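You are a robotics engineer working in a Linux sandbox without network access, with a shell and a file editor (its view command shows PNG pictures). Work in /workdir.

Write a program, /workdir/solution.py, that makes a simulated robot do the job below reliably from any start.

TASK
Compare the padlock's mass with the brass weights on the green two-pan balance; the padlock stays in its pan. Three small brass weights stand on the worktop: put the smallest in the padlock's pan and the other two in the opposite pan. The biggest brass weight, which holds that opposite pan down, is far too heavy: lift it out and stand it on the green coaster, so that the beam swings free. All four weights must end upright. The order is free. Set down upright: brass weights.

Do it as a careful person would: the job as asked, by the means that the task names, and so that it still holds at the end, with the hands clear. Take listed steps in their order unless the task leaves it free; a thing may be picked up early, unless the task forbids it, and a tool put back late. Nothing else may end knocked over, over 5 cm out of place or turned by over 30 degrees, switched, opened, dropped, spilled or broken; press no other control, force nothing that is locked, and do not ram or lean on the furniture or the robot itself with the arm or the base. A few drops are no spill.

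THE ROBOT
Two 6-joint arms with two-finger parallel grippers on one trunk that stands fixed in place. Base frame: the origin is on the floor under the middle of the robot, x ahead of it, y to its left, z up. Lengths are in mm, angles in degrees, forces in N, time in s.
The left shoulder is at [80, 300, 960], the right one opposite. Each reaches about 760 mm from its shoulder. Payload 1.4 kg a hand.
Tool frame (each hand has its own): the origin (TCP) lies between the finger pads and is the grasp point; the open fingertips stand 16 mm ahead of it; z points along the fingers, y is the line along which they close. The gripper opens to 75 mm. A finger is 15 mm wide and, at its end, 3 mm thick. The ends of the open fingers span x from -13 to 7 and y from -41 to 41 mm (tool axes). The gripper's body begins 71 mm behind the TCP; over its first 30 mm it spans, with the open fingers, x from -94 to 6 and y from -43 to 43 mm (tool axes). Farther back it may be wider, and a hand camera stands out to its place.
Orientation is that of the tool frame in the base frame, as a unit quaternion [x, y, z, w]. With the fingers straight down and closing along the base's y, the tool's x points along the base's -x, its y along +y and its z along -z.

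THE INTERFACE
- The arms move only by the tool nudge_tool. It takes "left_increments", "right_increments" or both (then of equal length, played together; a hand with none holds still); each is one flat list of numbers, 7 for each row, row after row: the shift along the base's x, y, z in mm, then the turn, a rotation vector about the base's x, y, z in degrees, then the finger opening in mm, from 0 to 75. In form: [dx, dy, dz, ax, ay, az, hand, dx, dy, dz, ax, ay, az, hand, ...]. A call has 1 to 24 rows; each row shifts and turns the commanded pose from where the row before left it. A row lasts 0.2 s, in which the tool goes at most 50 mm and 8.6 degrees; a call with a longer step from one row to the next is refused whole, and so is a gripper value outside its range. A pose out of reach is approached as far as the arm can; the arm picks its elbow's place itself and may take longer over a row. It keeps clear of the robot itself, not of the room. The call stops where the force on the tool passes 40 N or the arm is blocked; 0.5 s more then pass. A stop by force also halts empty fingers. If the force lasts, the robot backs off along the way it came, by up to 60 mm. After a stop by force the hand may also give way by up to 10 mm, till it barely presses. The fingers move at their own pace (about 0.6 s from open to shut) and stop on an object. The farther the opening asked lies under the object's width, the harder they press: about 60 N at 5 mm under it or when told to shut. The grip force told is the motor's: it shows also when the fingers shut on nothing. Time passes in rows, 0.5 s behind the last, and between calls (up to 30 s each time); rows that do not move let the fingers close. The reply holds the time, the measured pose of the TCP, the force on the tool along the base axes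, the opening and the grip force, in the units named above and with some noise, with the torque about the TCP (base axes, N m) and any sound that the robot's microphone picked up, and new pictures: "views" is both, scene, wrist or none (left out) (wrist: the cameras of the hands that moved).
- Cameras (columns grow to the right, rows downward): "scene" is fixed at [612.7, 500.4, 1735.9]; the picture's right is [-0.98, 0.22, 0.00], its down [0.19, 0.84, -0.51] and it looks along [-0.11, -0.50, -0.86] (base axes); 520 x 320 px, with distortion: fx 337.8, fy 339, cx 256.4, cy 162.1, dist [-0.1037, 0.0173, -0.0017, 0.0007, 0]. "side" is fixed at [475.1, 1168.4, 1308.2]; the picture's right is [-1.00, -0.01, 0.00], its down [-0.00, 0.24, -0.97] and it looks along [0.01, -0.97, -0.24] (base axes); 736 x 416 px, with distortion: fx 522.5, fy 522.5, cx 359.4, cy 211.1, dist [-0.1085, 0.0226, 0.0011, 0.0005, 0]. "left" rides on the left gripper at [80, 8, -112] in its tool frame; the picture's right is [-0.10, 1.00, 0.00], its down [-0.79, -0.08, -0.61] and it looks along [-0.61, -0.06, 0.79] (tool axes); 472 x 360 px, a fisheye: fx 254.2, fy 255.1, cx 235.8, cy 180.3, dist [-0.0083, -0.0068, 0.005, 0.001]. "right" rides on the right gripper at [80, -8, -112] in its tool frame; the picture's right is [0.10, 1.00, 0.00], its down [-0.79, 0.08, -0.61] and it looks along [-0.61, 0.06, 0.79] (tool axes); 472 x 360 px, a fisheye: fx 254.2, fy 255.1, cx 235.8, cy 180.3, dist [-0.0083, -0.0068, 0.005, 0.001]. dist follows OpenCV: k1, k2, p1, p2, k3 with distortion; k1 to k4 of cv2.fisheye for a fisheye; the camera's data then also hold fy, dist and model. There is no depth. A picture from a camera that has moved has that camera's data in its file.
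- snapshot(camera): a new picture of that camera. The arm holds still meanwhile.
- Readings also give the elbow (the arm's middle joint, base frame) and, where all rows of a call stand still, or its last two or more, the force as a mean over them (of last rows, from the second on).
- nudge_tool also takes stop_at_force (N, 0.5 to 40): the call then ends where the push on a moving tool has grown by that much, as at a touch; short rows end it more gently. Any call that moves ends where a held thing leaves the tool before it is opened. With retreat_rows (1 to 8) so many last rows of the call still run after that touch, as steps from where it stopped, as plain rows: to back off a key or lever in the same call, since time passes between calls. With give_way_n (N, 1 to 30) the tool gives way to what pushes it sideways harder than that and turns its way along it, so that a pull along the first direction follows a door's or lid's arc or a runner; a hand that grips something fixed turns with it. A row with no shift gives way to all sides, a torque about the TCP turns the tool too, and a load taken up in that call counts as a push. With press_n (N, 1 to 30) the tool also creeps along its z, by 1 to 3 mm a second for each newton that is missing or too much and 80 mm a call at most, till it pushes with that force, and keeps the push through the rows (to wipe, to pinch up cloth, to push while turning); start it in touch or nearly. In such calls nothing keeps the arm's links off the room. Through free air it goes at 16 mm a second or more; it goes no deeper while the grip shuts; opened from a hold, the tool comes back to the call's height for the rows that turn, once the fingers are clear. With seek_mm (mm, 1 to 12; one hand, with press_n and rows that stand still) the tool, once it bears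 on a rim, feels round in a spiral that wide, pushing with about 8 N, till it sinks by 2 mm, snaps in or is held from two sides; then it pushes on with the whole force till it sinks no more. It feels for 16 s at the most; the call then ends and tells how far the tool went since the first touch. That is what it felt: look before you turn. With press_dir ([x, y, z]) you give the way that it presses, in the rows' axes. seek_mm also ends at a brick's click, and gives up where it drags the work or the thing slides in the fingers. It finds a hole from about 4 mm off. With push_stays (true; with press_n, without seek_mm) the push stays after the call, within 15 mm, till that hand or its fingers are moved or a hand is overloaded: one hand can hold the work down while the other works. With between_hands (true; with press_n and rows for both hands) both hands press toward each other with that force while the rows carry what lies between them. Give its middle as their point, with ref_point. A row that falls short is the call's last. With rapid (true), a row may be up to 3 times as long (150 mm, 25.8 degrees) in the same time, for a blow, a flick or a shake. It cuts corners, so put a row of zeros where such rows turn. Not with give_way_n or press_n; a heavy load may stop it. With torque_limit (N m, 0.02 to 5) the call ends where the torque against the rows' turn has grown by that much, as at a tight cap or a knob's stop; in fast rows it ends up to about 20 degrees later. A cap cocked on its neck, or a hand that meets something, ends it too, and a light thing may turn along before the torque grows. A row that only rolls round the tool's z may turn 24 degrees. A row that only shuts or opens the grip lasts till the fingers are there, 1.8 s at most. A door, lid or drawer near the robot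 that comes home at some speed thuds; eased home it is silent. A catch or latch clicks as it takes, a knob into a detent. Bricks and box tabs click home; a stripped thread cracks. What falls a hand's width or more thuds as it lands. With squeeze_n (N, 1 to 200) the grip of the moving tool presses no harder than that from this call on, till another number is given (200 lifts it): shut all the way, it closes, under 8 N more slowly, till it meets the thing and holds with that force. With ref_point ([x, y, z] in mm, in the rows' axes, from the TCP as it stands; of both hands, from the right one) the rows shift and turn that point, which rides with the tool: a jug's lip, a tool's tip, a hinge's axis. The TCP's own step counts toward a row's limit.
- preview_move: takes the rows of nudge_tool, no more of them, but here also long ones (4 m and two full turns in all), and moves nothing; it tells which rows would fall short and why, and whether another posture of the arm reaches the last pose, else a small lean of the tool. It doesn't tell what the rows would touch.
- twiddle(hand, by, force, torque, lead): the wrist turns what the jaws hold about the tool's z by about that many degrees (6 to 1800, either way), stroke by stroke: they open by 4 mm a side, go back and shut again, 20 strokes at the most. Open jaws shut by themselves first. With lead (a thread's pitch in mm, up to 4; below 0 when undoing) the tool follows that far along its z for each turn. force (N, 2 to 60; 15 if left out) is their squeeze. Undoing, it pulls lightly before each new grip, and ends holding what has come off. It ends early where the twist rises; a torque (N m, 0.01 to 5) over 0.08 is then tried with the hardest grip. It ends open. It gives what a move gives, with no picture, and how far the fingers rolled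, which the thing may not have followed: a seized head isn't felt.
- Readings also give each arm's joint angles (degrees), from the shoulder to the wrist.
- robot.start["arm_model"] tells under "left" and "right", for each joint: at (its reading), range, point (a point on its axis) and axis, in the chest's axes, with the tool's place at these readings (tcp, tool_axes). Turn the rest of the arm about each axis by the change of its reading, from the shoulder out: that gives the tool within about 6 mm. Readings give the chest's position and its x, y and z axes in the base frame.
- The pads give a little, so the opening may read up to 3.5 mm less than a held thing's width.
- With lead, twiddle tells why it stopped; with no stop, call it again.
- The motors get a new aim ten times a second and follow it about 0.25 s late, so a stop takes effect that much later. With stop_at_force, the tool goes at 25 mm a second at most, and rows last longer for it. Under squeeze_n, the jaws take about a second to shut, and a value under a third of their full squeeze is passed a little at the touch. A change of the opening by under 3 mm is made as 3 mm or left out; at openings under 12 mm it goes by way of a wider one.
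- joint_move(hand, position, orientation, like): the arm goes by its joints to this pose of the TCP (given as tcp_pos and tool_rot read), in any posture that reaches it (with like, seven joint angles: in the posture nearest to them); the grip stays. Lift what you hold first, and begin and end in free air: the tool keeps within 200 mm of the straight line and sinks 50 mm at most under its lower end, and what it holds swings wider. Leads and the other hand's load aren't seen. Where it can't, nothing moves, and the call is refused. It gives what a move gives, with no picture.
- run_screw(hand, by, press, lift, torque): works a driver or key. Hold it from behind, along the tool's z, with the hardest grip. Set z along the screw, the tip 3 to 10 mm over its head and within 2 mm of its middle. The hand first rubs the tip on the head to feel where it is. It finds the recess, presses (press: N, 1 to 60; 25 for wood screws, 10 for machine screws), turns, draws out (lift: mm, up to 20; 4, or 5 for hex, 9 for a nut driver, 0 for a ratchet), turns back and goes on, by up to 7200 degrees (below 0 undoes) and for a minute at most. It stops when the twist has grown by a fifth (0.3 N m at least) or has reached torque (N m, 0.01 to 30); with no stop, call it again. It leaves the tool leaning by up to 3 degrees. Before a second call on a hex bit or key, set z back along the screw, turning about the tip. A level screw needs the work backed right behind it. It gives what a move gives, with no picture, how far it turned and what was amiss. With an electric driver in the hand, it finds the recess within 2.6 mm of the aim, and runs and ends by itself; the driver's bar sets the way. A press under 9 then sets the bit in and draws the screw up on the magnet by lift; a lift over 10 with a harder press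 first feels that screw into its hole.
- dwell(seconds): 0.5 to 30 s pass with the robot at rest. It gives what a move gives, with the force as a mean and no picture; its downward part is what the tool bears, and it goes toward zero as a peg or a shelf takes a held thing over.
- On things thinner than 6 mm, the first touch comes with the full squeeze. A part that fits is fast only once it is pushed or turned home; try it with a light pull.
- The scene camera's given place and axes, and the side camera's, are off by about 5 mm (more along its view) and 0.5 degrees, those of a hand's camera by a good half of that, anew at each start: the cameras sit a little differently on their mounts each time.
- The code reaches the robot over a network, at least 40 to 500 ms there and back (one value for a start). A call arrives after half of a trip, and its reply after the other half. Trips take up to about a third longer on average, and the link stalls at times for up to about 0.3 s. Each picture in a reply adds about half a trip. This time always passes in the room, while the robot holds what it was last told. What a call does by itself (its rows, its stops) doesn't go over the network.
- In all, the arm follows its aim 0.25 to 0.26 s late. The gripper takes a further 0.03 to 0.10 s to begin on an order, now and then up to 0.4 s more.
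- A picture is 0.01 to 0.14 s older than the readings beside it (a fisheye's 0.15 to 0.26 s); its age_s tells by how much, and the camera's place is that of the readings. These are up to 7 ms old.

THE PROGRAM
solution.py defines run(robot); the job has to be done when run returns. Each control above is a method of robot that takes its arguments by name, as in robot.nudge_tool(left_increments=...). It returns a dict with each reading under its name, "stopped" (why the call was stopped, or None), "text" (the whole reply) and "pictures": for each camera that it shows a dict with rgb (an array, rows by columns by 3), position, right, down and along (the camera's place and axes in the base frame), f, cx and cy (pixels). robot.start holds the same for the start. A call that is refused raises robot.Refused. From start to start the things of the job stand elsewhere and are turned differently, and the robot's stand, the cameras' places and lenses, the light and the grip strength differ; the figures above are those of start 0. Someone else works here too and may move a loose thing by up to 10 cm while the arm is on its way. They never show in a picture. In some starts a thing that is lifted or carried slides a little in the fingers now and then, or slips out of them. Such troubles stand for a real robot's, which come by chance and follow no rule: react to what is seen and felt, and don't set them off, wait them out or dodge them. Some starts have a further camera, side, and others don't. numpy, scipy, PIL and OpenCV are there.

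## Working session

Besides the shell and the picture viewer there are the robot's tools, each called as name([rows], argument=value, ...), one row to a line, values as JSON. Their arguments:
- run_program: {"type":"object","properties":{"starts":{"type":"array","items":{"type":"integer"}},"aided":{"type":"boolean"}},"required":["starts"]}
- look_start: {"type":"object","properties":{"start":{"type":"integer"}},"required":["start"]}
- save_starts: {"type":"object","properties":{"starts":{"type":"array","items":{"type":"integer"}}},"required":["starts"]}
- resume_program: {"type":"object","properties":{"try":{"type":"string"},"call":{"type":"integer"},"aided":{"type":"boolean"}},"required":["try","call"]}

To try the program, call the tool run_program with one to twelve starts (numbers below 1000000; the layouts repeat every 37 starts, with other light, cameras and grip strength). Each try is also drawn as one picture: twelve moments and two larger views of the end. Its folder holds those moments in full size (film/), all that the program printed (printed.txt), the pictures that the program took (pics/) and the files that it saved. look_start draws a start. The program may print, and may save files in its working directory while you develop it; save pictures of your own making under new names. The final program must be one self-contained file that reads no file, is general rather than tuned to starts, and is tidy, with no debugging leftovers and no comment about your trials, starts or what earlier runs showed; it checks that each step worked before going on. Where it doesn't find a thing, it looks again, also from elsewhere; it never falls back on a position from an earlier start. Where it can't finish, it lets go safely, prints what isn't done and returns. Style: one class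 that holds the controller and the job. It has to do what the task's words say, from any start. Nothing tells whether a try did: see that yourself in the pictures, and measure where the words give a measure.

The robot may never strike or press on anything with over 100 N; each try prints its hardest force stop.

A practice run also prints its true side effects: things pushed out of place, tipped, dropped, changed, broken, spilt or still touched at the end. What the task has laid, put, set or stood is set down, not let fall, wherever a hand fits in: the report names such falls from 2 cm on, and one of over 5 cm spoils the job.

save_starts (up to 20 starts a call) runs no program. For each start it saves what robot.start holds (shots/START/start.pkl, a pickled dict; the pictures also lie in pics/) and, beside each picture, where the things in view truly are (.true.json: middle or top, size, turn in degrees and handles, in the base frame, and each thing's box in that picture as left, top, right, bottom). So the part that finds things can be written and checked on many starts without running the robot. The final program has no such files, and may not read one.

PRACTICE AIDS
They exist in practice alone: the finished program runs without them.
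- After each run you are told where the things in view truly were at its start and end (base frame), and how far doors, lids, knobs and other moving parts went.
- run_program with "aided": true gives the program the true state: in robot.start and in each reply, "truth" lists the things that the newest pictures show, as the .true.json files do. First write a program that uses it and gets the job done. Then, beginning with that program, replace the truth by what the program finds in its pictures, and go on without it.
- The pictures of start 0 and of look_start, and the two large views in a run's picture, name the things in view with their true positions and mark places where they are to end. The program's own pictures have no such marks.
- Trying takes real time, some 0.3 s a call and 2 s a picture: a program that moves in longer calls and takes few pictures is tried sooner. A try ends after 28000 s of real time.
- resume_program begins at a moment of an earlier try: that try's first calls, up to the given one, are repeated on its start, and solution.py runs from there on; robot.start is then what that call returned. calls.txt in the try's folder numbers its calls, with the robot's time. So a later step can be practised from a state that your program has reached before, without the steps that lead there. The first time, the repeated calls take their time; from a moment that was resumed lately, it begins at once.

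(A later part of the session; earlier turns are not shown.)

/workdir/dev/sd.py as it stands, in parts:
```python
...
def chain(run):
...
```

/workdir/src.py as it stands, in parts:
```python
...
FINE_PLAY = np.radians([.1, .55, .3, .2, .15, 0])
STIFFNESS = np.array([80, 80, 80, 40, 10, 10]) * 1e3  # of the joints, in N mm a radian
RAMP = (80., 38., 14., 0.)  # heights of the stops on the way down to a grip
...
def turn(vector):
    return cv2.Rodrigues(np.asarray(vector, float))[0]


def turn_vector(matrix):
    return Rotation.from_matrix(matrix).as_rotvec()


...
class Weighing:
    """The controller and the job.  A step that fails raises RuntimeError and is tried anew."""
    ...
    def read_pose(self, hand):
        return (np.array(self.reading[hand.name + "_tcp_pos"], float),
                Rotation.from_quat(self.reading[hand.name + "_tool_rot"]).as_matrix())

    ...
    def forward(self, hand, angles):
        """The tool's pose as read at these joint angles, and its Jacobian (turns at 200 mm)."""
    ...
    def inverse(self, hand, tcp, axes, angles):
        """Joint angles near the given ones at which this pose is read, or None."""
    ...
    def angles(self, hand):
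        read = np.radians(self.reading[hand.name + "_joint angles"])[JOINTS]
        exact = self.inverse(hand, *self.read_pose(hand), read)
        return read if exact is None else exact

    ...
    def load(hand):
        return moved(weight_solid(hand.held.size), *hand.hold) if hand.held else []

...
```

```bash
cd /workdir; grep -n "#3[0-9] " runs/009_start44/log.txt | cut -c1-110 | head -8; sed -i 's/STIFFNESS = np.array(\[80, 80, 80, 40, 10, 10\])/STIFFNESS = np.array([80, 80, 80, 10, 10, 10])/' src.py
cat > solution.py <<'EOF'
import numpy as np,pickle
from scipy.spatial.transform import Rotation as R
def run(robot):
    np.set_printoptions(precision=1,suppress=True)
    rng=np.random.default_rng(1);L=[];r=robot.start
    p0=np.array(r['right_tcp_pos'])+[-8,-8,25];R0=R.from_quat(r['right_tool_rot'])
    for k in range(90):
        p=np.array(r['right_tcp_pos']);Rn=R.from_quat(r['right_tool_rot'])
        d=(p0-p)*.7+rng.normal(0,1,3)*rng.choice([1,4,8]);w=np.degrees((R0*Rn.inv()).as_rotvec())*.7+rng.normal(0,1,3)*rng.choice([0,1.5])
        n=int(max(rng.choice([1,2,4]),np.linalg.norm(d)/20+1,np.linalg.norm(w)/4+1));z=int(rng.choice([0,2]))
        rows=[np.r_[d,w]/n]*n+[np.zeros(6)]*z
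        r=robot.nudge_tool(right_increments=[float(v) for s in rows for v in (*s,0)])
        L.append((np.array(rows),{k:v for k,v in r.items() if k!='pictures'}))
        if r['stopped']: print(k,n,z,d,w,r['stopped'][:17],r['right_joint angles'])
    pickle.dump(L,open('L.pkl','wb'))
EOF
```

```text
63:  #30 68s glide r 3 [678.6 -108.9 1072.9] w 44.0 f [1. 1. -8.] 
65: glance #31 r T 20:540,105,900,0 100:549,-124,900,0 50:576,-13,900,0 500:678,-104,1049,1
66: look #31 r True 0.42/6 sh[-1.3 -5.1 -1.3] sk[0.1 -0.3 -0.5] sw-15.9
70:  #32 74s glide r 16 [502.7 -163. 1075.6] w 44.0 f [4. 1. -3.] 
72:  #33 80s glide r 24 [508.  212.5 1010.7] w 44.0 f [-6. -8. -7.] 
73: glance #34 r T 20:540,105,900,0 100:549,-124,900,0 50:576,-13,900,0 500:507,218,987,3
74: look #34 r True 0.5/1 sh[-5.5 -5. -3.2] sk[0.2 0.1 -0.5] sw-15.9
79:  #35 84s glide r 7 [520.2 226. 962.5] w 44.0 f [-6. -6. -6.] 
```

resume_program(try="009_start44", call=34)

```text
start 44: the program ran to its end; ended at 229 s after 90 calls; force stops 0; side effects: weight is still touched; picture: runs/015_start44/film.png
truly, at the start (base frame, mm): 20 g brass weight middle [540.0, 105.0, 909.0], turned 23.0 degrees; left balance pan top [680.0, 99.0, 1012.0], turned -90.0 degrees; 100 g brass weight middle [549.0, -124.0, 915.0], turned 96.0 degrees; right balance pan top [680.0, -99.0, 980.0], turned -90.0 degrees; 50 g brass weight middle [576.0, -13.0, 912.0], turned -101.0 degrees; 500 g brass weight middle [700.0, -99.0, 1006.0], turned 0.0 degrees; green coaster middle [542.0, 243.0, 902.0], turned 16.0 degrees; dishwasher start button middle [508.0, -212.0, 783.0], slid to -0.0 (shut 0.0, open 2.0); dishwasher power button middle [508.0, 126.0, 783.0], slid to -0.0 (shut 0.0, open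 2.0); dishwasher program dial middle [499.0, 67.0, 789.0], turned to -0.0 degrees (shut 0.0, open 240.0); black patterned coffee saucer middle [713.0, 310.0, 908.0], turned 0.0 degrees; black patterned coffee cup middle [720.0, 313.0, 931.0], turned 19.0 degrees; right balance pan middle [680.0, -99.0, 982.0], turned to -9.0 degrees (shut -12.0, open 12.0); left balance pan middle [680.0, 99.0, 1013.0], turned to -9.0 degrees (shut -12.0, open 12.0); padlock middle [695.0, 96.0, 1019.0], turned 0.0 degrees; two-pan balance middle [680.0, 0.0, 967.0], turned -90.0 degrees
truly, at the end (base frame, mm): 20 g brass weight middle [540.0, 105.0, 909.0], turned 23.0 degrees; left balance pan top [680.0, 99.0, 980.0], turned -90.0 degrees; 100 g brass weight middle [549.0, -124.0, 915.0], turned 96.0 degrees; right balance pan top [680.0, -99.0, 1012.0], turned -90.0 degrees; 50 g brass weight middle [576.0, -13.0, 912.0], turned -101.0 degrees; 500 g brass weight middle [501.0, 215.0, 1058.0], turned 30.0 degrees; green coaster middle [542.0, 243.0, 902.0], turned 16.0 degrees; left balance pan middle [680.0, 99.0, 982.0], turned to 9.0 degrees (shut -12.0, open 12.0); padlock middle [695.0, 97.0, 988.0], turned 0.0 degrees; black patterned coffee cup middle [720.0, 313.0, 931.0], turned 19.0 degrees; black patterned coffee saucer middle [713.0, 310.0, 908.0], turned 0.0 degrees; balance beam middle [680.0, 0.0, 965.0], turned to -9.0 degrees (shut -9.0, open 9.0); dishwasher program dial middle [499.0, 67.0, 789.0], turned to -0.0 degrees (shut 0.0, open 240.0); two-pan balance middle [680.0, 0.0, 967.0], turned -90.0 degrees; coffee machine button middle [830.0, 230.0, 934.0], slid to -0.0 (shut 0.0, open 3.0); right balance pan middle [680.0, -99.0, 1013.0], turned to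 9.0 degrees (shut -12.0, open 12.0)
truly, parts that move: dishwasher start button slides from 0 (shut) to 2 (open) mm: -0 at the start, -0 to -0 on the way, -0 at the end; dishwasher power button slides from 0 (shut) to 2 (open) mm: -0 at the start, -0 to -0 on the way, -0 at the end; dishwasher program dial turns from 0 (shut) to 240 (open) degrees: -0 at the start, -0 to -0 on the way, -0 at the end; right balance pan turns from -12 (shut) to 12 (open) degrees: -9 at the start, -9 to -9 on the way, -9 at the end; left balance pan turns from -12 (shut) to 12 (open) degrees: -9 at the start, -9 to -9 on the way, -9 at the end; balance beam turns from -9 (shut) to 9 (open) degrees: 9 at the start, -9 to 9 on the way, -9 at the end; coffee machine button slides from 0 (shut) to 3 (open) mm: -0 at the start, -0 to -0 on the way, -0 at the end; right balance pan turns from -12 (shut) to 12 (open) degrees: 7.7 at the start, 7.7 to 7.7 on the way, 7.7 at the end
```

```bash
cd /workdir; cat > dev/t4.py <<'EOF'
import sys;sys.path.insert(0,'dev');from sd import *
import glob
def setup(run):
    st=pickle.load(open(f'/workdir/runs/{run}/log.pkl','rb'))[0]
    j=Weighing.__new__(Weighing);j.robot=Record(start=st);j.reading=st;return j
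run,n,res=sys.argv[1],int(sys.argv[2]),sys.argv[3]
C=chain(run);j=setup(run);h=Record(name='right')
a=[o for o in C if o.N==n][0];p,R,_=j.forward(h,a.qa);E=[]
for rows,r in pickle.load(open(f'runs/{res}/L.pkl','rb')):
    for s in rows: p=p+s[:3];R=turn(np.radians(s[3:]))@R
    j.reading=r;q=j.angles(h);qa=j.inverse(h,p,R,q);pp,RR=j.read_pose(h)
    if 'reach' in r['text']: print('reach');break
    E.append([np.linalg.norm(p-pp),np.degrees(np.linalg.norm(turn_vector(R@RR.T))),*np.degrees(qa-q)])
    if len(sys.argv)>4: print(np.array(E[-1]),np.degrees(q),r['right_force'],r['right_torque'],r['stopped'] and 'STOP')
    if r['stopped']: break
E=np.array(E);print(len(E),E.min(0),E.max(0))
EOF
python dev/t4.py 009_start44 34 015_start44
cat > solution.py <<'EOF'
import numpy as np,pickle
from scipy.spatial.transform import Rotation as R
def run(robot):
    r=robot.start;L=[];y=R.from_quat(r['right_tool_rot']).as_matrix()[:,1]
    for k in range(14):
        rows=[np.r_[-2,0,3,-1.2*y]]*2+[np.zeros(6)]*2
        r=robot.nudge_tool(right_increments=[float(v) for s in rows for v in (*s,0)])
        L.append((np.array(rows),{k:v for k,v in r.items() if k!='pictures'}))
        if r['stopped']: print(k,'stop');break
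    pickle.dump(L,open('L.pkl','wb'))
EOF
```

```text
90 [45.1  7.8 -0.3 -3.9 -3.  -7.7 -0.2 -0.5] [83.  12.3  0.4 -0.9 -0.4 -4.8  1.3  0.5]
```

resume_program(try="009_start42", call=33)

```text
start 42: the program ran to its end; ended at 86 s after 14 calls; force stops 0; side effects: weight is still touched; picture: runs/016_start42/film.png
truly, at the start (base frame, mm): 20 g brass weight middle [515.0, 117.0, 909.0], turned 50.0 degrees; left balance pan top [680.0, 99.0, 1012.0], turned -90.0 degrees; 100 g brass weight middle [686.0, -238.0, 915.0], turned -118.0 degrees; right balance pan top [680.0, -99.0, 980.0], turned -90.0 degrees; 50 g brass weight middle [576.0, -91.0, 912.0], turned -73.0 degrees; 500 g brass weight middle [700.0, -99.0, 1006.0], turned 0.0 degrees; green coaster middle [548.0, 252.0, 902.0], turned -138.0 degrees; dishwasher start button middle [508.0, -212.0, 783.0], slid to -0.0 (shut 0.0, open 2.0); dishwasher power button middle [508.0, 126.0, 783.0], slid to -0.0 (shut 0.0, open 2.0); dishwasher program dial middle [499.0, 67.0, 789.0], turned to 0.0 degrees (shut 0.0, open 240.0); black patterned coffee saucer middle [713.0, 310.0, 908.0], turned 0.0 degrees; black patterned coffee cup middle [720.0, 313.0, 931.0], turned 19.0 degrees; right balance pan middle [680.0, -99.0, 982.0], turned to -9.0 degrees (shut -12.0, open 12.0); left balance pan middle [680.0, 99.0, 1013.0], turned to -9.0 degrees (shut -12.0, open 12.0); padlock middle [695.0, 96.0, 1019.0], turned 0.0 degrees; two-pan balance middle [680.0, 0.0, 967.0], turned -90.0 degrees
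truly, at the end (base frame, mm): 20 g brass weight middle [515.0, 117.0, 909.0], turned 50.0 degrees; left balance pan top [680.0, 99.0, 980.0], turned -90.0 degrees; 100 g brass weight middle [686.0, -238.0, 915.0], turned -118.0 degrees; right balance pan top [680.0, -99.0, 1012.0], turned -90.0 degrees; 50 g brass weight middle [576.0, -91.0, 912.0], turned -73.0 degrees; 500 g brass weight middle [469.0, -149.0, 1168.0], turned 6.0 degrees; green coaster middle [548.0, 252.0, 902.0], turned -138.0 degrees; right balance pan middle [680.0, -99.0, 1013.0], turned to 9.0 degrees (shut -12.0, open 12.0); balance beam middle [680.0, 0.0, 965.0], turned to -9.0 degrees (shut -9.0, open 9.0); black patterned coffee cup middle [720.0, 313.0, 931.0], turned 19.0 degrees; two-pan balance middle [680.0, 0.0, 967.0], turned -90.0 degrees; black patterned coffee saucer middle [713.0, 310.0, 908.0], turned 0.0 degrees; padlock middle [695.0, 97.0, 988.0], turned 0.0 degrees; dishwasher power button middle [508.0, 126.0, 783.0], slid to -0.0 (shut 0.0, open 2.0); left balance pan middle [680.0, 99.0, 982.0], turned to 9.0 degrees (shut -12.0, open 12.0); dishwasher start button middle [508.0, -212.0, 783.0], slid to -0.0 (shut 0.0, open 2.0)
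truly, parts that move: dishwasher start button slides from 0 (shut) to 2 (open) mm: -0 at the start, -0 to -0 on the way, -0 at the end; dishwasher power button slides from 0 (shut) to 2 (open) mm: -0 at the start, -0 to -0 on the way, -0 at the end; dishwasher program dial turns from 0 (shut) to 240 (open) degrees: 0 at the start, 0 to 0 on the way, 0 at the end; right balance pan turns from -12 (shut) to 12 (open) degrees: -9 at the start, -9 to -9 on the way, -9 at the end; left balance pan turns from -12 (shut) to 12 (open) degrees: -9 at the start, -9 to -9 on the way, -9 at the end; right balance pan turns from -12 (shut) to 12 (open) degrees: 9 at the start, 9 to 9 on the way, 9 at the end; balance beam turns from -9 (shut) to 9 (open) degrees: -9 at the start, -9 to -9 on the way, -9 at the end; left balance pan turns from -12 (shut) to 12 (open) degrees: 9 at the start, 9 to 9 on the way, 9 at the end
```

```bash
cd /workdir; python dev/t4.py 009_start42 33 016_start42 v
```

```text
[46.   9.2  0.3 -2.2 -0.9 -6.2  1.4 -0.4] [ 29.2  -1.6 110.   -0.5 123.6   6.6] [3.7, 1.7, -3.1] [0.01, 0.09, 0.05] None
[45.7  9.2  0.3 -2.2 -0.9 -6.3  1.4 -0.3] [ 29.8  -3.  112.2  -4.2 124.2   5. ] [4.0, 1.9, -3.5] [-0.02, 0.04, 0.03] None
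[47.2  9.4  0.5 -2.1 -1.  -6.5  1.5 -0.5] [ 30.1  -4.3 114.5  -7.9 124.5   3.5] [4.3, 1.2, -2.2] [-0.04, 0.08, 0.05] None
[47.4  9.6  0.2 -2.2 -0.7 -7.   0.8 -0.6] [ 30.9  -5.2 116.3 -11.3 125.6   1.8] [4.7, 2.0, -3.1] [0.02, 0.08, 0.04] None
[47.1  9.5  0.3 -2.2 -0.8 -6.7  0.7 -0.5] [ 31.4  -6.3 118.3 -15.5 126.   -0. ] [4.0, 1.5, -3.3] [0.0, 0.06, 0.05] None
[48.1  9.6  0.3 -2.2 -1.  -6.7  0.7 -0.4] [ 31.8  -7.2 120.4 -19.6 126.2  -1.9] [2.2, 0.0, -4.4] [0.01, 0.06, 0.05] None
[47.3  9.5  0.4 -2.1 -0.8 -6.9  0.6 -0.6] [ 32.1  -8.  122.  -23.4 126.4  -3.5] [3.9, 1.7, -3.2] [0.0, 0.04, 0.05] None
[46.8  9.8  0.4 -1.9 -0.8 -7.4  0.8 -0.5] [ 32.6  -8.9 123.6 -26.9 126.2  -5.4] [3.3, 1.1, -3.0] [0.02, 0.08, 0.04] None
[46.1  9.7  0.  -2.1 -0.5 -7.4 -0.3 -0.5] [ 33.4  -9.2 124.9 -30.9 127.2  -7.4] [3.9, 1.9, -2.8] [0.02, 0.01, 0.07] None
[47.4  9.7  0.2 -2.1 -0.8 -7.  -0.3 -0.4] [ 33.6  -9.6 126.6 -35.3 127.   -9.3] [3.1, 1.8, -3.8] [-0.01, 0.08, 0.03] None
[43.3  9.1  0.3 -1.6 -0.8 -6.8 -0.3 -0.4] [ 33.9 -10.4 128.  -39.5 126.7 -11.1] [1.7, 1.5, -3.0] [0.01, 0.08, 0.01] None
[45.1  9.3  0.4 -1.9 -0.9 -6.7 -0.7 -0.3] [ 34.1 -10.4 129.3 -43.6 126.6 -13. ] [3.6, 2.1, -4.1] [-0.01, 0.07, -0.01] None
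[46.   9.8  0.1 -2.  -0.7 -7.1 -1.2 -0.1] [ 34.7 -10.4 130.2 -47.1 126.6 -14.9] [3.3, 1.1, -3.8] [0.0, 0.06, 0.01] None
[46.7  9.7  0.2 -1.8 -1.  -7.1 -1.  -0.3] [ 34.8 -10.6 131.5 -51.  125.8 -16.4] [3.1, 1.5, -3.3] [-0.05, 0.05, 0.01] None
14 [43.3  9.1  0.  -2.2 -1.  -7.4 -1.2 -0.6] [48.1  9.8  0.5 -1.6 -0.5 -6.2  1.5 -0.1]
```

```bash
cd /workdir; python - <<'EOF'
import pickle,numpy as np
S=pickle.load(open('runs/009_start46/sends.pkl','rb'))[2]
s=[x for x in S if x[0]==34][0][2].copy();s[:,3:]=np.degrees(s[:,3:])
rows=np.repeat(s[:4]/2,2,0).round(3).tolist()
open('solution.py','w').write('''import numpy as np,pickle
def run(robot):
    L=[]
    for row in %s+[[0,0,3,0,0,0]]*4:
        r=robot.nudge_tool(right_increments=[float(v) for v in (*row,0)],views='wrist' if len(L) in (0,5) else 'none')
        L.append((np.array([row]),{k:v for k,v in r.items() if k!='pictures'}))
        if r['stopped']: print(len(L),'stop');break
    pickle.dump(L,open('L.pkl','wb'))
'''%rows)
L=pickle.load(open('runs/015_start44/L.pkl','rb'))
print(sorted(round(float(np.linalg.norm(r['right_force'])),1) for _,r in L)[:10])
EOF
```

```text
[3.1, 3.3, 3.7, 4.1, 4.3, 4.3, 4.6, 4.6, 4.6, 4.8]
```

resume_program(try="009_start46", call=33)

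```text
start 46: the program ran to its end; ended at 77 s after 7 calls; force stops 0; side effects: weight is still touched; weight does not stay where it was left; picture: runs/017_start46/film.png
truly, at the start (base frame, mm): 20 g brass weight middle [586.0, -8.0, 909.0], turned 97.0 degrees; left balance pan top [680.0, 99.0, 1012.0], turned -90.0 degrees; 100 g brass weight middle [610.0, -184.0, 915.0], turned 109.0 degrees; right balance pan top [680.0, -99.0, 980.0], turned -90.0 degrees; 50 g brass weight middle [529.0, -95.0, 912.0], turned 42.0 degrees; 500 g brass weight middle [700.0, -99.0, 1006.0], turned 0.0 degrees; green coaster middle [529.0, 197.0, 902.0], turned 1.0 degrees; dishwasher start button middle [508.0, -212.0, 783.0], slid to -0.0 (shut 0.0, open 2.0); dishwasher power button middle [508.0, 126.0, 783.0], slid to -0.0 (shut 0.0, open 2.0); dishwasher program dial middle [499.0, 67.0, 789.0], turned to -0.0 degrees (shut 0.0, open 240.0); black patterned coffee saucer middle [713.0, 310.0, 908.0], turned 0.0 degrees; black patterned coffee cup middle [720.0, 313.0, 931.0], turned 19.0 degrees; right balance pan middle [680.0, -99.0, 982.0], turned to -9.0 degrees (shut -12.0, open 12.0); left balance pan middle [680.0, 99.0, 1013.0], turned to -9.0 degrees (shut -12.0, open 12.0); padlock middle [695.0, 96.0, 1019.0], turned 0.0 degrees; two-pan balance middle [680.0, 0.0, 967.0], turned -90.0 degrees
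truly, at the end (base frame, mm): 20 g brass weight middle [586.0, -8.0, 909.0], turned 97.0 degrees; left balance pan top [680.0, 100.0, 999.0], turned -90.0 degrees; 100 g brass weight middle [610.0, -184.0, 915.0], turned 109.0 degrees; right balance pan top [680.0, -100.0, 993.0], turned -90.0 degrees; 50 g brass weight middle [529.0, -95.0, 912.0], turned 42.0 degrees; 500 g brass weight middle [692.0, -104.0, 1020.0], turned 0.0 degrees; green coaster middle [529.0, 197.0, 902.0], turned 1.0 degrees; right balance pan middle [680.0, -100.0, 994.0], turned to -2.0 degrees (shut -12.0, open 12.0); balance beam middle [680.0, 0.0, 965.0], turned to 2.0 degrees (shut -9.0, open 9.0); two-pan balance middle [680.0, 0.0, 967.0], turned -90.0 degrees; padlock middle [695.0, 98.0, 1007.0], turned 0.0 degrees; left balance pan middle [680.0, 100.0, 1001.0], turned to -2.0 degrees (shut -12.0, open 12.0); dishwasher start button middle [508.0, -212.0, 783.0], slid to -0.0 (shut 0.0, open 2.0); dishwasher program dial middle [499.0, 67.0, 789.0], turned to -0.0 degrees (shut 0.0, open 240.0); black patterned coffee cup middle [720.0, 313.0, 931.0], turned 19.0 degrees; dishwasher power button middle [508.0, 126.0, 783.0], slid to -0.0 (shut 0.0, open 2.0)
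truly, parts that move: dishwasher start button slides from 0 (shut) to 2 (open) mm: -0 at the start, -0 to -0 on the way, -0 at the end; dishwasher power button slides from 0 (shut) to 2 (open) mm: -0 at the start, -0 to -0 on the way, -0 at the end; dishwasher program dial turns from 0 (shut) to 240 (open) degrees: -0 at the start, -0 to -0 on the way, -0 at the end; right balance pan turns from -12 (shut) to 12 (open) degrees: -9 at the start, -9 to -9 on the way, -9 at the end; left balance pan turns from -12 (shut) to 12 (open) degrees: -9 at the start, -9 to -9 on the way, -9 at the end; balance beam turns from -9 (shut) to 9 (open) degrees: 9 at the start, -9 to 9 on the way, 2 at the end; coffee machine button slides from 0 (shut) to 3 (open) mm: -0 at the start, -0 to -0 on the way, -0 at the end; right balance pan turns from -12 (shut) to 12 (open) degrees: 9 at the start, 9 to 9 on the way, 9 at the end
7 stop
```

```bash
cd /workdir; python dev/t4.py 009_start46 33 017_start46 v
```

```text
[49.   8.2 -0.2 -2.6  0.2 -5.7  0.4 -0.1] [ 20.2  50.   38.8  26.9 102.4   5.9] [12.4, 5.2, 0.1] [-0.06, 0.07, -0.02] None
[50.6  8.5 -0.  -2.6  0.1 -6.   0.7 -0.1] [ 20.2  49.8  39.3  26.5 102.3   5.9] [3.8, 2.0, -1.6] [-0.06, 0.09, 0.0] None
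[53.9  8.4 -0.1 -3.  -0.  -5.4  0.4  0.1] [ 20.4  49.9  39.7  25.1 102.8   5.8] [-1.1, -0.7, -5.4] [-0.02, 0.03, 0.04] None
[58.2  8.8  0.1 -3.  -0.7 -5.1  0.5  0.1] [ 20.3  49.7  40.5  24.2 102.8   5.9] [-5.6, -1.5, -6.9] [0.02, -0.04, 0.0] None
[61.2  9.6  0.1 -3.  -0.7 -5.8  0.6  0.2] [ 20.4  49.5  40.7  24.1 102.8   5.8] [-12.8, -4.0, -10.3] [0.02, -0.17, 0.03] None
[63.9  9.7 -0.1 -3.1 -1.2 -5.4  0.1  0.2] [ 20.6  49.5  41.3  22.9 103.4   5.9] [-8.4, -2.9, -9.2] [-0.02, -0.09, 0.07] None
[85.7 14.2  0.  -3.7 -1.2 -9.3  0.4  0.2] [ 20.5  50.1  41.5  26.5 103.1   5.9] [1.6, -0.9, -0.5] [0.03, -0.07, -0.01] STOP
7 [49.   8.2 -0.2 -3.7 -1.2 -9.3  0.1 -0.1] [85.7 14.2  0.1 -2.6  0.2 -5.1  0.7  0.2]
```

```bash
cd /workdir; cat > dev/t5.py <<'EOF'
import sys;sys.path.insert(0,'dev');from sd import *
def setup(run):
    st=pickle.load(open(f'/workdir/runs/{run}/log.pkl','rb'))[0]
    j=Weighing.__new__(Weighing);j.robot=Record(start=st);j.reading=st;return j
for run,n,res in (('009_start44',34,'015_start44'),('009_start46',33,'017_start46')):
    C=chain(run);j=setup(run);h=Record(name='right')
    a=[o for o in C if o.N==n][0];p,R,_=j.forward(h,a.qa);E=[];last=a.p
    for rows,r in pickle.load(open(f'runs/{res}/L.pkl','rb')):
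        for s in rows: p=p+s[:3];R=turn(np.radians(s[3:]))@R
        j.reading=r;pp,RR=j.read_pose(h)
        E.append((np.linalg.norm(pp-last),np.linalg.norm(rows.sum(0)[:3]),len(rows),np.linalg.norm(p-pp),np.degrees(np.linalg.norm(turn_vector(R@RR.T))),*r['right_force'],np.linalg.norm(r['right_force'])));last=pp
    E=np.array(E);print('moved cmd rows err rot F');print(E[E[:,0].argsort()][:8] if len(E)>20 else E)
    if len(E)>20: print(E[(-E[:,3]).argsort()][:8])
EOF
python dev/t5.py
```

```text
moved cmd rows err rot F
[[ 0.9  6.9  4.  73.1 10.9  5.8  7.7 -3.3 10.2]
 [ 1.7  1.8  6.  68.9 11.   2.2  2.  -3.8  4.8]
 [ 1.9  5.4  3.  74.7 11.6  5.8  8.  -4.2 10.7]
 [ 2.   5.   2.  70.5  9.9  6.5  8.6 -5.9 12.3]
 [ 2.1  8.5  1.  70.  10.8 -0.9 -1.4 -4.7  5. ]
 [ 3.4 13.   2.  72.1 10.8  6.1  8.  -3.6 10.7]
 [ 3.5 13.5  6.  66.1  9.6  4.9  5.1 -3.9  8.1]
 [ 3.6  6.9  4.  73.8 10.8 -1.9 -2.1 -7.7  8.2]]
[[25.4 14.   2.  83.  12.3  7.5  9.8 -5.1 13.4]
 [15.3 30.5  4.  82.2 11.8  2.   1.4 -7.3  7.7]
 [ 5.9 10.3  2.  80.9 11.5 -0.8 -0.1 -7.5  7.5]
 [ 4.5  9.5  4.  80.6 11.4  1.4  2.3 -5.5  6.1]
 [33.6 10.2  2.  80.3 12.  10.4 14.6 -4.2 18.4]
 [38.8 22.1  2.  80.1 11.8  5.9  8.1 -4.8 11.1]
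 [ 8.4  9.9  3.  79.8 11.3 -0.3 -0.5 -8.   8. ]
 [ 7.2  6.3  6.  79.2 11.1 -0.2  1.8 -7.7  7.9]]
moved cmd rows err rot F
[[  2.6   0.7   1.   49.    8.2  12.4   5.2   0.1  13.4]
 [  1.2   0.7   1.   50.6   8.5   3.8   2.   -1.6   4.6]
 [  3.1   4.6   1.   53.9   8.4  -1.1  -0.7  -5.4   5.6]
 [  1.2   4.6   1.   58.2   8.8  -5.6  -1.5  -6.9   9. ]
 [  0.9   3.1   1.   61.2   9.6 -12.8  -4.  -10.3  16.9]
 [  1.7   3.1   1.   63.9   9.7  -8.4  -2.9  -9.2  12.8]
 [ 21.9   0.8   1.   85.7  14.2   1.6  -0.9  -0.5   1.9]]
```

```bash
cd /workdir; cat > solution.py <<'EOF'
import numpy as np,pickle
from scipy.spatial.transform import Rotation as R
def run(robot):
    np.set_printoptions(precision=1,suppress=True)
    S={'r':robot.start};p0=np.array(robot.start['right_tcp_pos'])+[-8,-8,25];R0=R.from_quat(robot.start['right_tool_rot'])
    def go(rows):
        a=np.array(S['r']['right_tcp_pos'])
        S['r']=r=robot.nudge_tool(right_increments=[float(v) for s in rows for v in (*s,0,0,0,0)[:6]+(0,)])
        return np.array(r['right_tcp_pos'])-a,(r['stopped'] or '')[:17]
    def home():
        for _ in range(3):
            r=S['r'];d=p0-[0,0,25]-r['right_tcp_pos'];w=np.degrees((R0*R.from_quat(r['right_tool_rot']).inv()).as_rotvec())
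            if np.linalg.norm(d)>8 or np.linalg.norm(w)>2:
                x=go([np.r_[d,w]/3]*3)
                if x[1]: print('   home',*x)
        x=go([[0,0,10]]*3)
        if x[1]: print('   up',*x)
    Z=[0,0,0];U=lambda v:[0,0,v]
    for tag,rows in [('zero',[Z]),('a',[U(-.3)]),('a2',[U(.3)]),('b',[U(-2)]),('c',[U(-1)]*8),('d',[U(-1)]*4+[U(-8)]*4),('e',[U(8)]*3+[U(-.3)]*4),('f',[U(8)]*3+[U(-.3)]*4+[Z]*6),('g',[U(8)]*3+[Z]*8),('h',[U(8)]*3+[U(.5),Z,Z]),('x',[[2,2,0]]*2+[Z]*2),('x-',[[-1,-1,0]]*2+[Z]*2)]:
        home();print(tag,*go(rows))
EOF
```

```text
(no output)
```

resume_program(try="009_start44", call=34)

```text
start 44: the program ran to its end; ended at 151 s after 41 calls; force stops 0; side effects: weight is still touched; picture: runs/018_start44/film.png
truly, at the start (base frame, mm): 20 g brass weight middle [540.0, 105.0, 909.0], turned 23.0 degrees; left balance pan top [680.0, 99.0, 1012.0], turned -90.0 degrees; 100 g brass weight middle [549.0, -124.0, 915.0], turned 96.0 degrees; right balance pan top [680.0, -99.0, 980.0], turned -90.0 degrees; 50 g brass weight middle [576.0, -13.0, 912.0], turned -101.0 degrees; 500 g brass weight middle [700.0, -99.0, 1006.0], turned 0.0 degrees; green coaster middle [542.0, 243.0, 902.0], turned 16.0 degrees; dishwasher start button middle [508.0, -212.0, 783.0], slid to -0.0 (shut 0.0, open 2.0); dishwasher power button middle [508.0, 126.0, 783.0], slid to -0.0 (shut 0.0, open 2.0); dishwasher program dial middle [499.0, 67.0, 789.0], turned to -0.0 degrees (shut 0.0, open 240.0); black patterned coffee saucer middle [713.0, 310.0, 908.0], turned 0.0 degrees; black patterned coffee cup middle [720.0, 313.0, 931.0], turned 19.0 degrees; right balance pan middle [680.0, -99.0, 982.0], turned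 to -9.0 degrees (shut -12.0, open 12.0); left balance pan middle [680.0, 99.0, 1013.0], turned to -9.0 degrees (shut -12.0, open 12.0); padlock middle [695.0, 96.0, 1019.0], turned 0.0 degrees; two-pan balance middle [680.0, 0.0, 967.0], turned -90.0 degrees
truly, at the end (base frame, mm): 20 g brass weight middle [540.0, 105.0, 909.0], turned 23.0 degrees; left balance pan top [680.0, 99.0, 980.0], turned -90.0 degrees; 100 g brass weight middle [549.0, -124.0, 915.0], turned 96.0 degrees; right balance pan top [680.0, -99.0, 1012.0], turned -90.0 degrees; 50 g brass weight middle [576.0, -13.0, 912.0], turned -101.0 degrees; 500 g brass weight middle [501.0, 215.0, 1046.0], turned 30.0 degrees; green coaster middle [542.0, 243.0, 902.0], turned 16.0 degrees; left balance pan middle [680.0, 99.0, 982.0], turned to 9.0 degrees (shut -12.0, open 12.0); padlock middle [695.0, 97.0, 988.0], turned 0.0 degrees; black patterned coffee cup middle [720.0, 313.0, 931.0], turned 19.0 degrees; black patterned coffee saucer middle [713.0, 310.0, 908.0], turned 0.0 degrees; dishwasher power button middle [508.0, 126.0, 783.0], slid to -0.0 (shut 0.0, open 2.0); balance beam middle [680.0, 0.0, 965.0], turned to -9.0 degrees (shut -9.0, open 9.0); dishwasher program dial middle [499.0, 67.0, 789.0], turned to -0.0 degrees (shut 0.0, open 240.0); two-pan balance middle [680.0, 0.0, 967.0], turned -90.0 degrees; coffee machine button middle [830.0, 230.0, 934.0], slid to -0.0 (shut 0.0, open 3.0)
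truly, parts that move: dishwasher start button slides from 0 (shut) to 2 (open) mm: -0 at the start, -0 to -0 on the way, -0 at the end; dishwasher power button slides from 0 (shut) to 2 (open) mm: -0 at the start, -0 to -0 on the way, -0 at the end; dishwasher program dial turns from 0 (shut) to 240 (open) degrees: -0 at the start, -0 to -0 on the way, -0 at the end; right balance pan turns from -12 (shut) to 12 (open) degrees: -9 at the start, -9 to -9 on the way, -9 at the end; left balance pan turns from -12 (shut) to 12 (open) degrees: -9 at the start, -9 to -9 on the way, -9 at the end; left balance pan turns from -12 (shut) to 12 (open) degrees: 9 at the start, 9 to 9 on the way, 9 at the end; balance beam turns from -9 (shut) to 9 (open) degrees: -9 at the start, -9 to -9 on the way, -9 at the end; coffee machine button slides from 0 (shut) to 3 (open) mm: -0 at the start, -0 to -0 on the way, -0 at the end
zero [-0.1  0.   0.5] 
a [-0.1  0.   0.1] 
a2 [0.3 0.  1.5] 
b [ 0.2 -0.2  0.4] 
c [ 0.6 -1.  -4.2] 
d [ -2.   -3.1 -35.9] 
e [ 0.3  0.3 34.3] 
f [ 0.4  1.6 30.8] 
g [ 0.2 -0.1 31.3] 
h [-1.1 -1.6 40.9] 
x [ 2.5  1.4 20.2] 
x- [-0.9  0.5  2. ]
```

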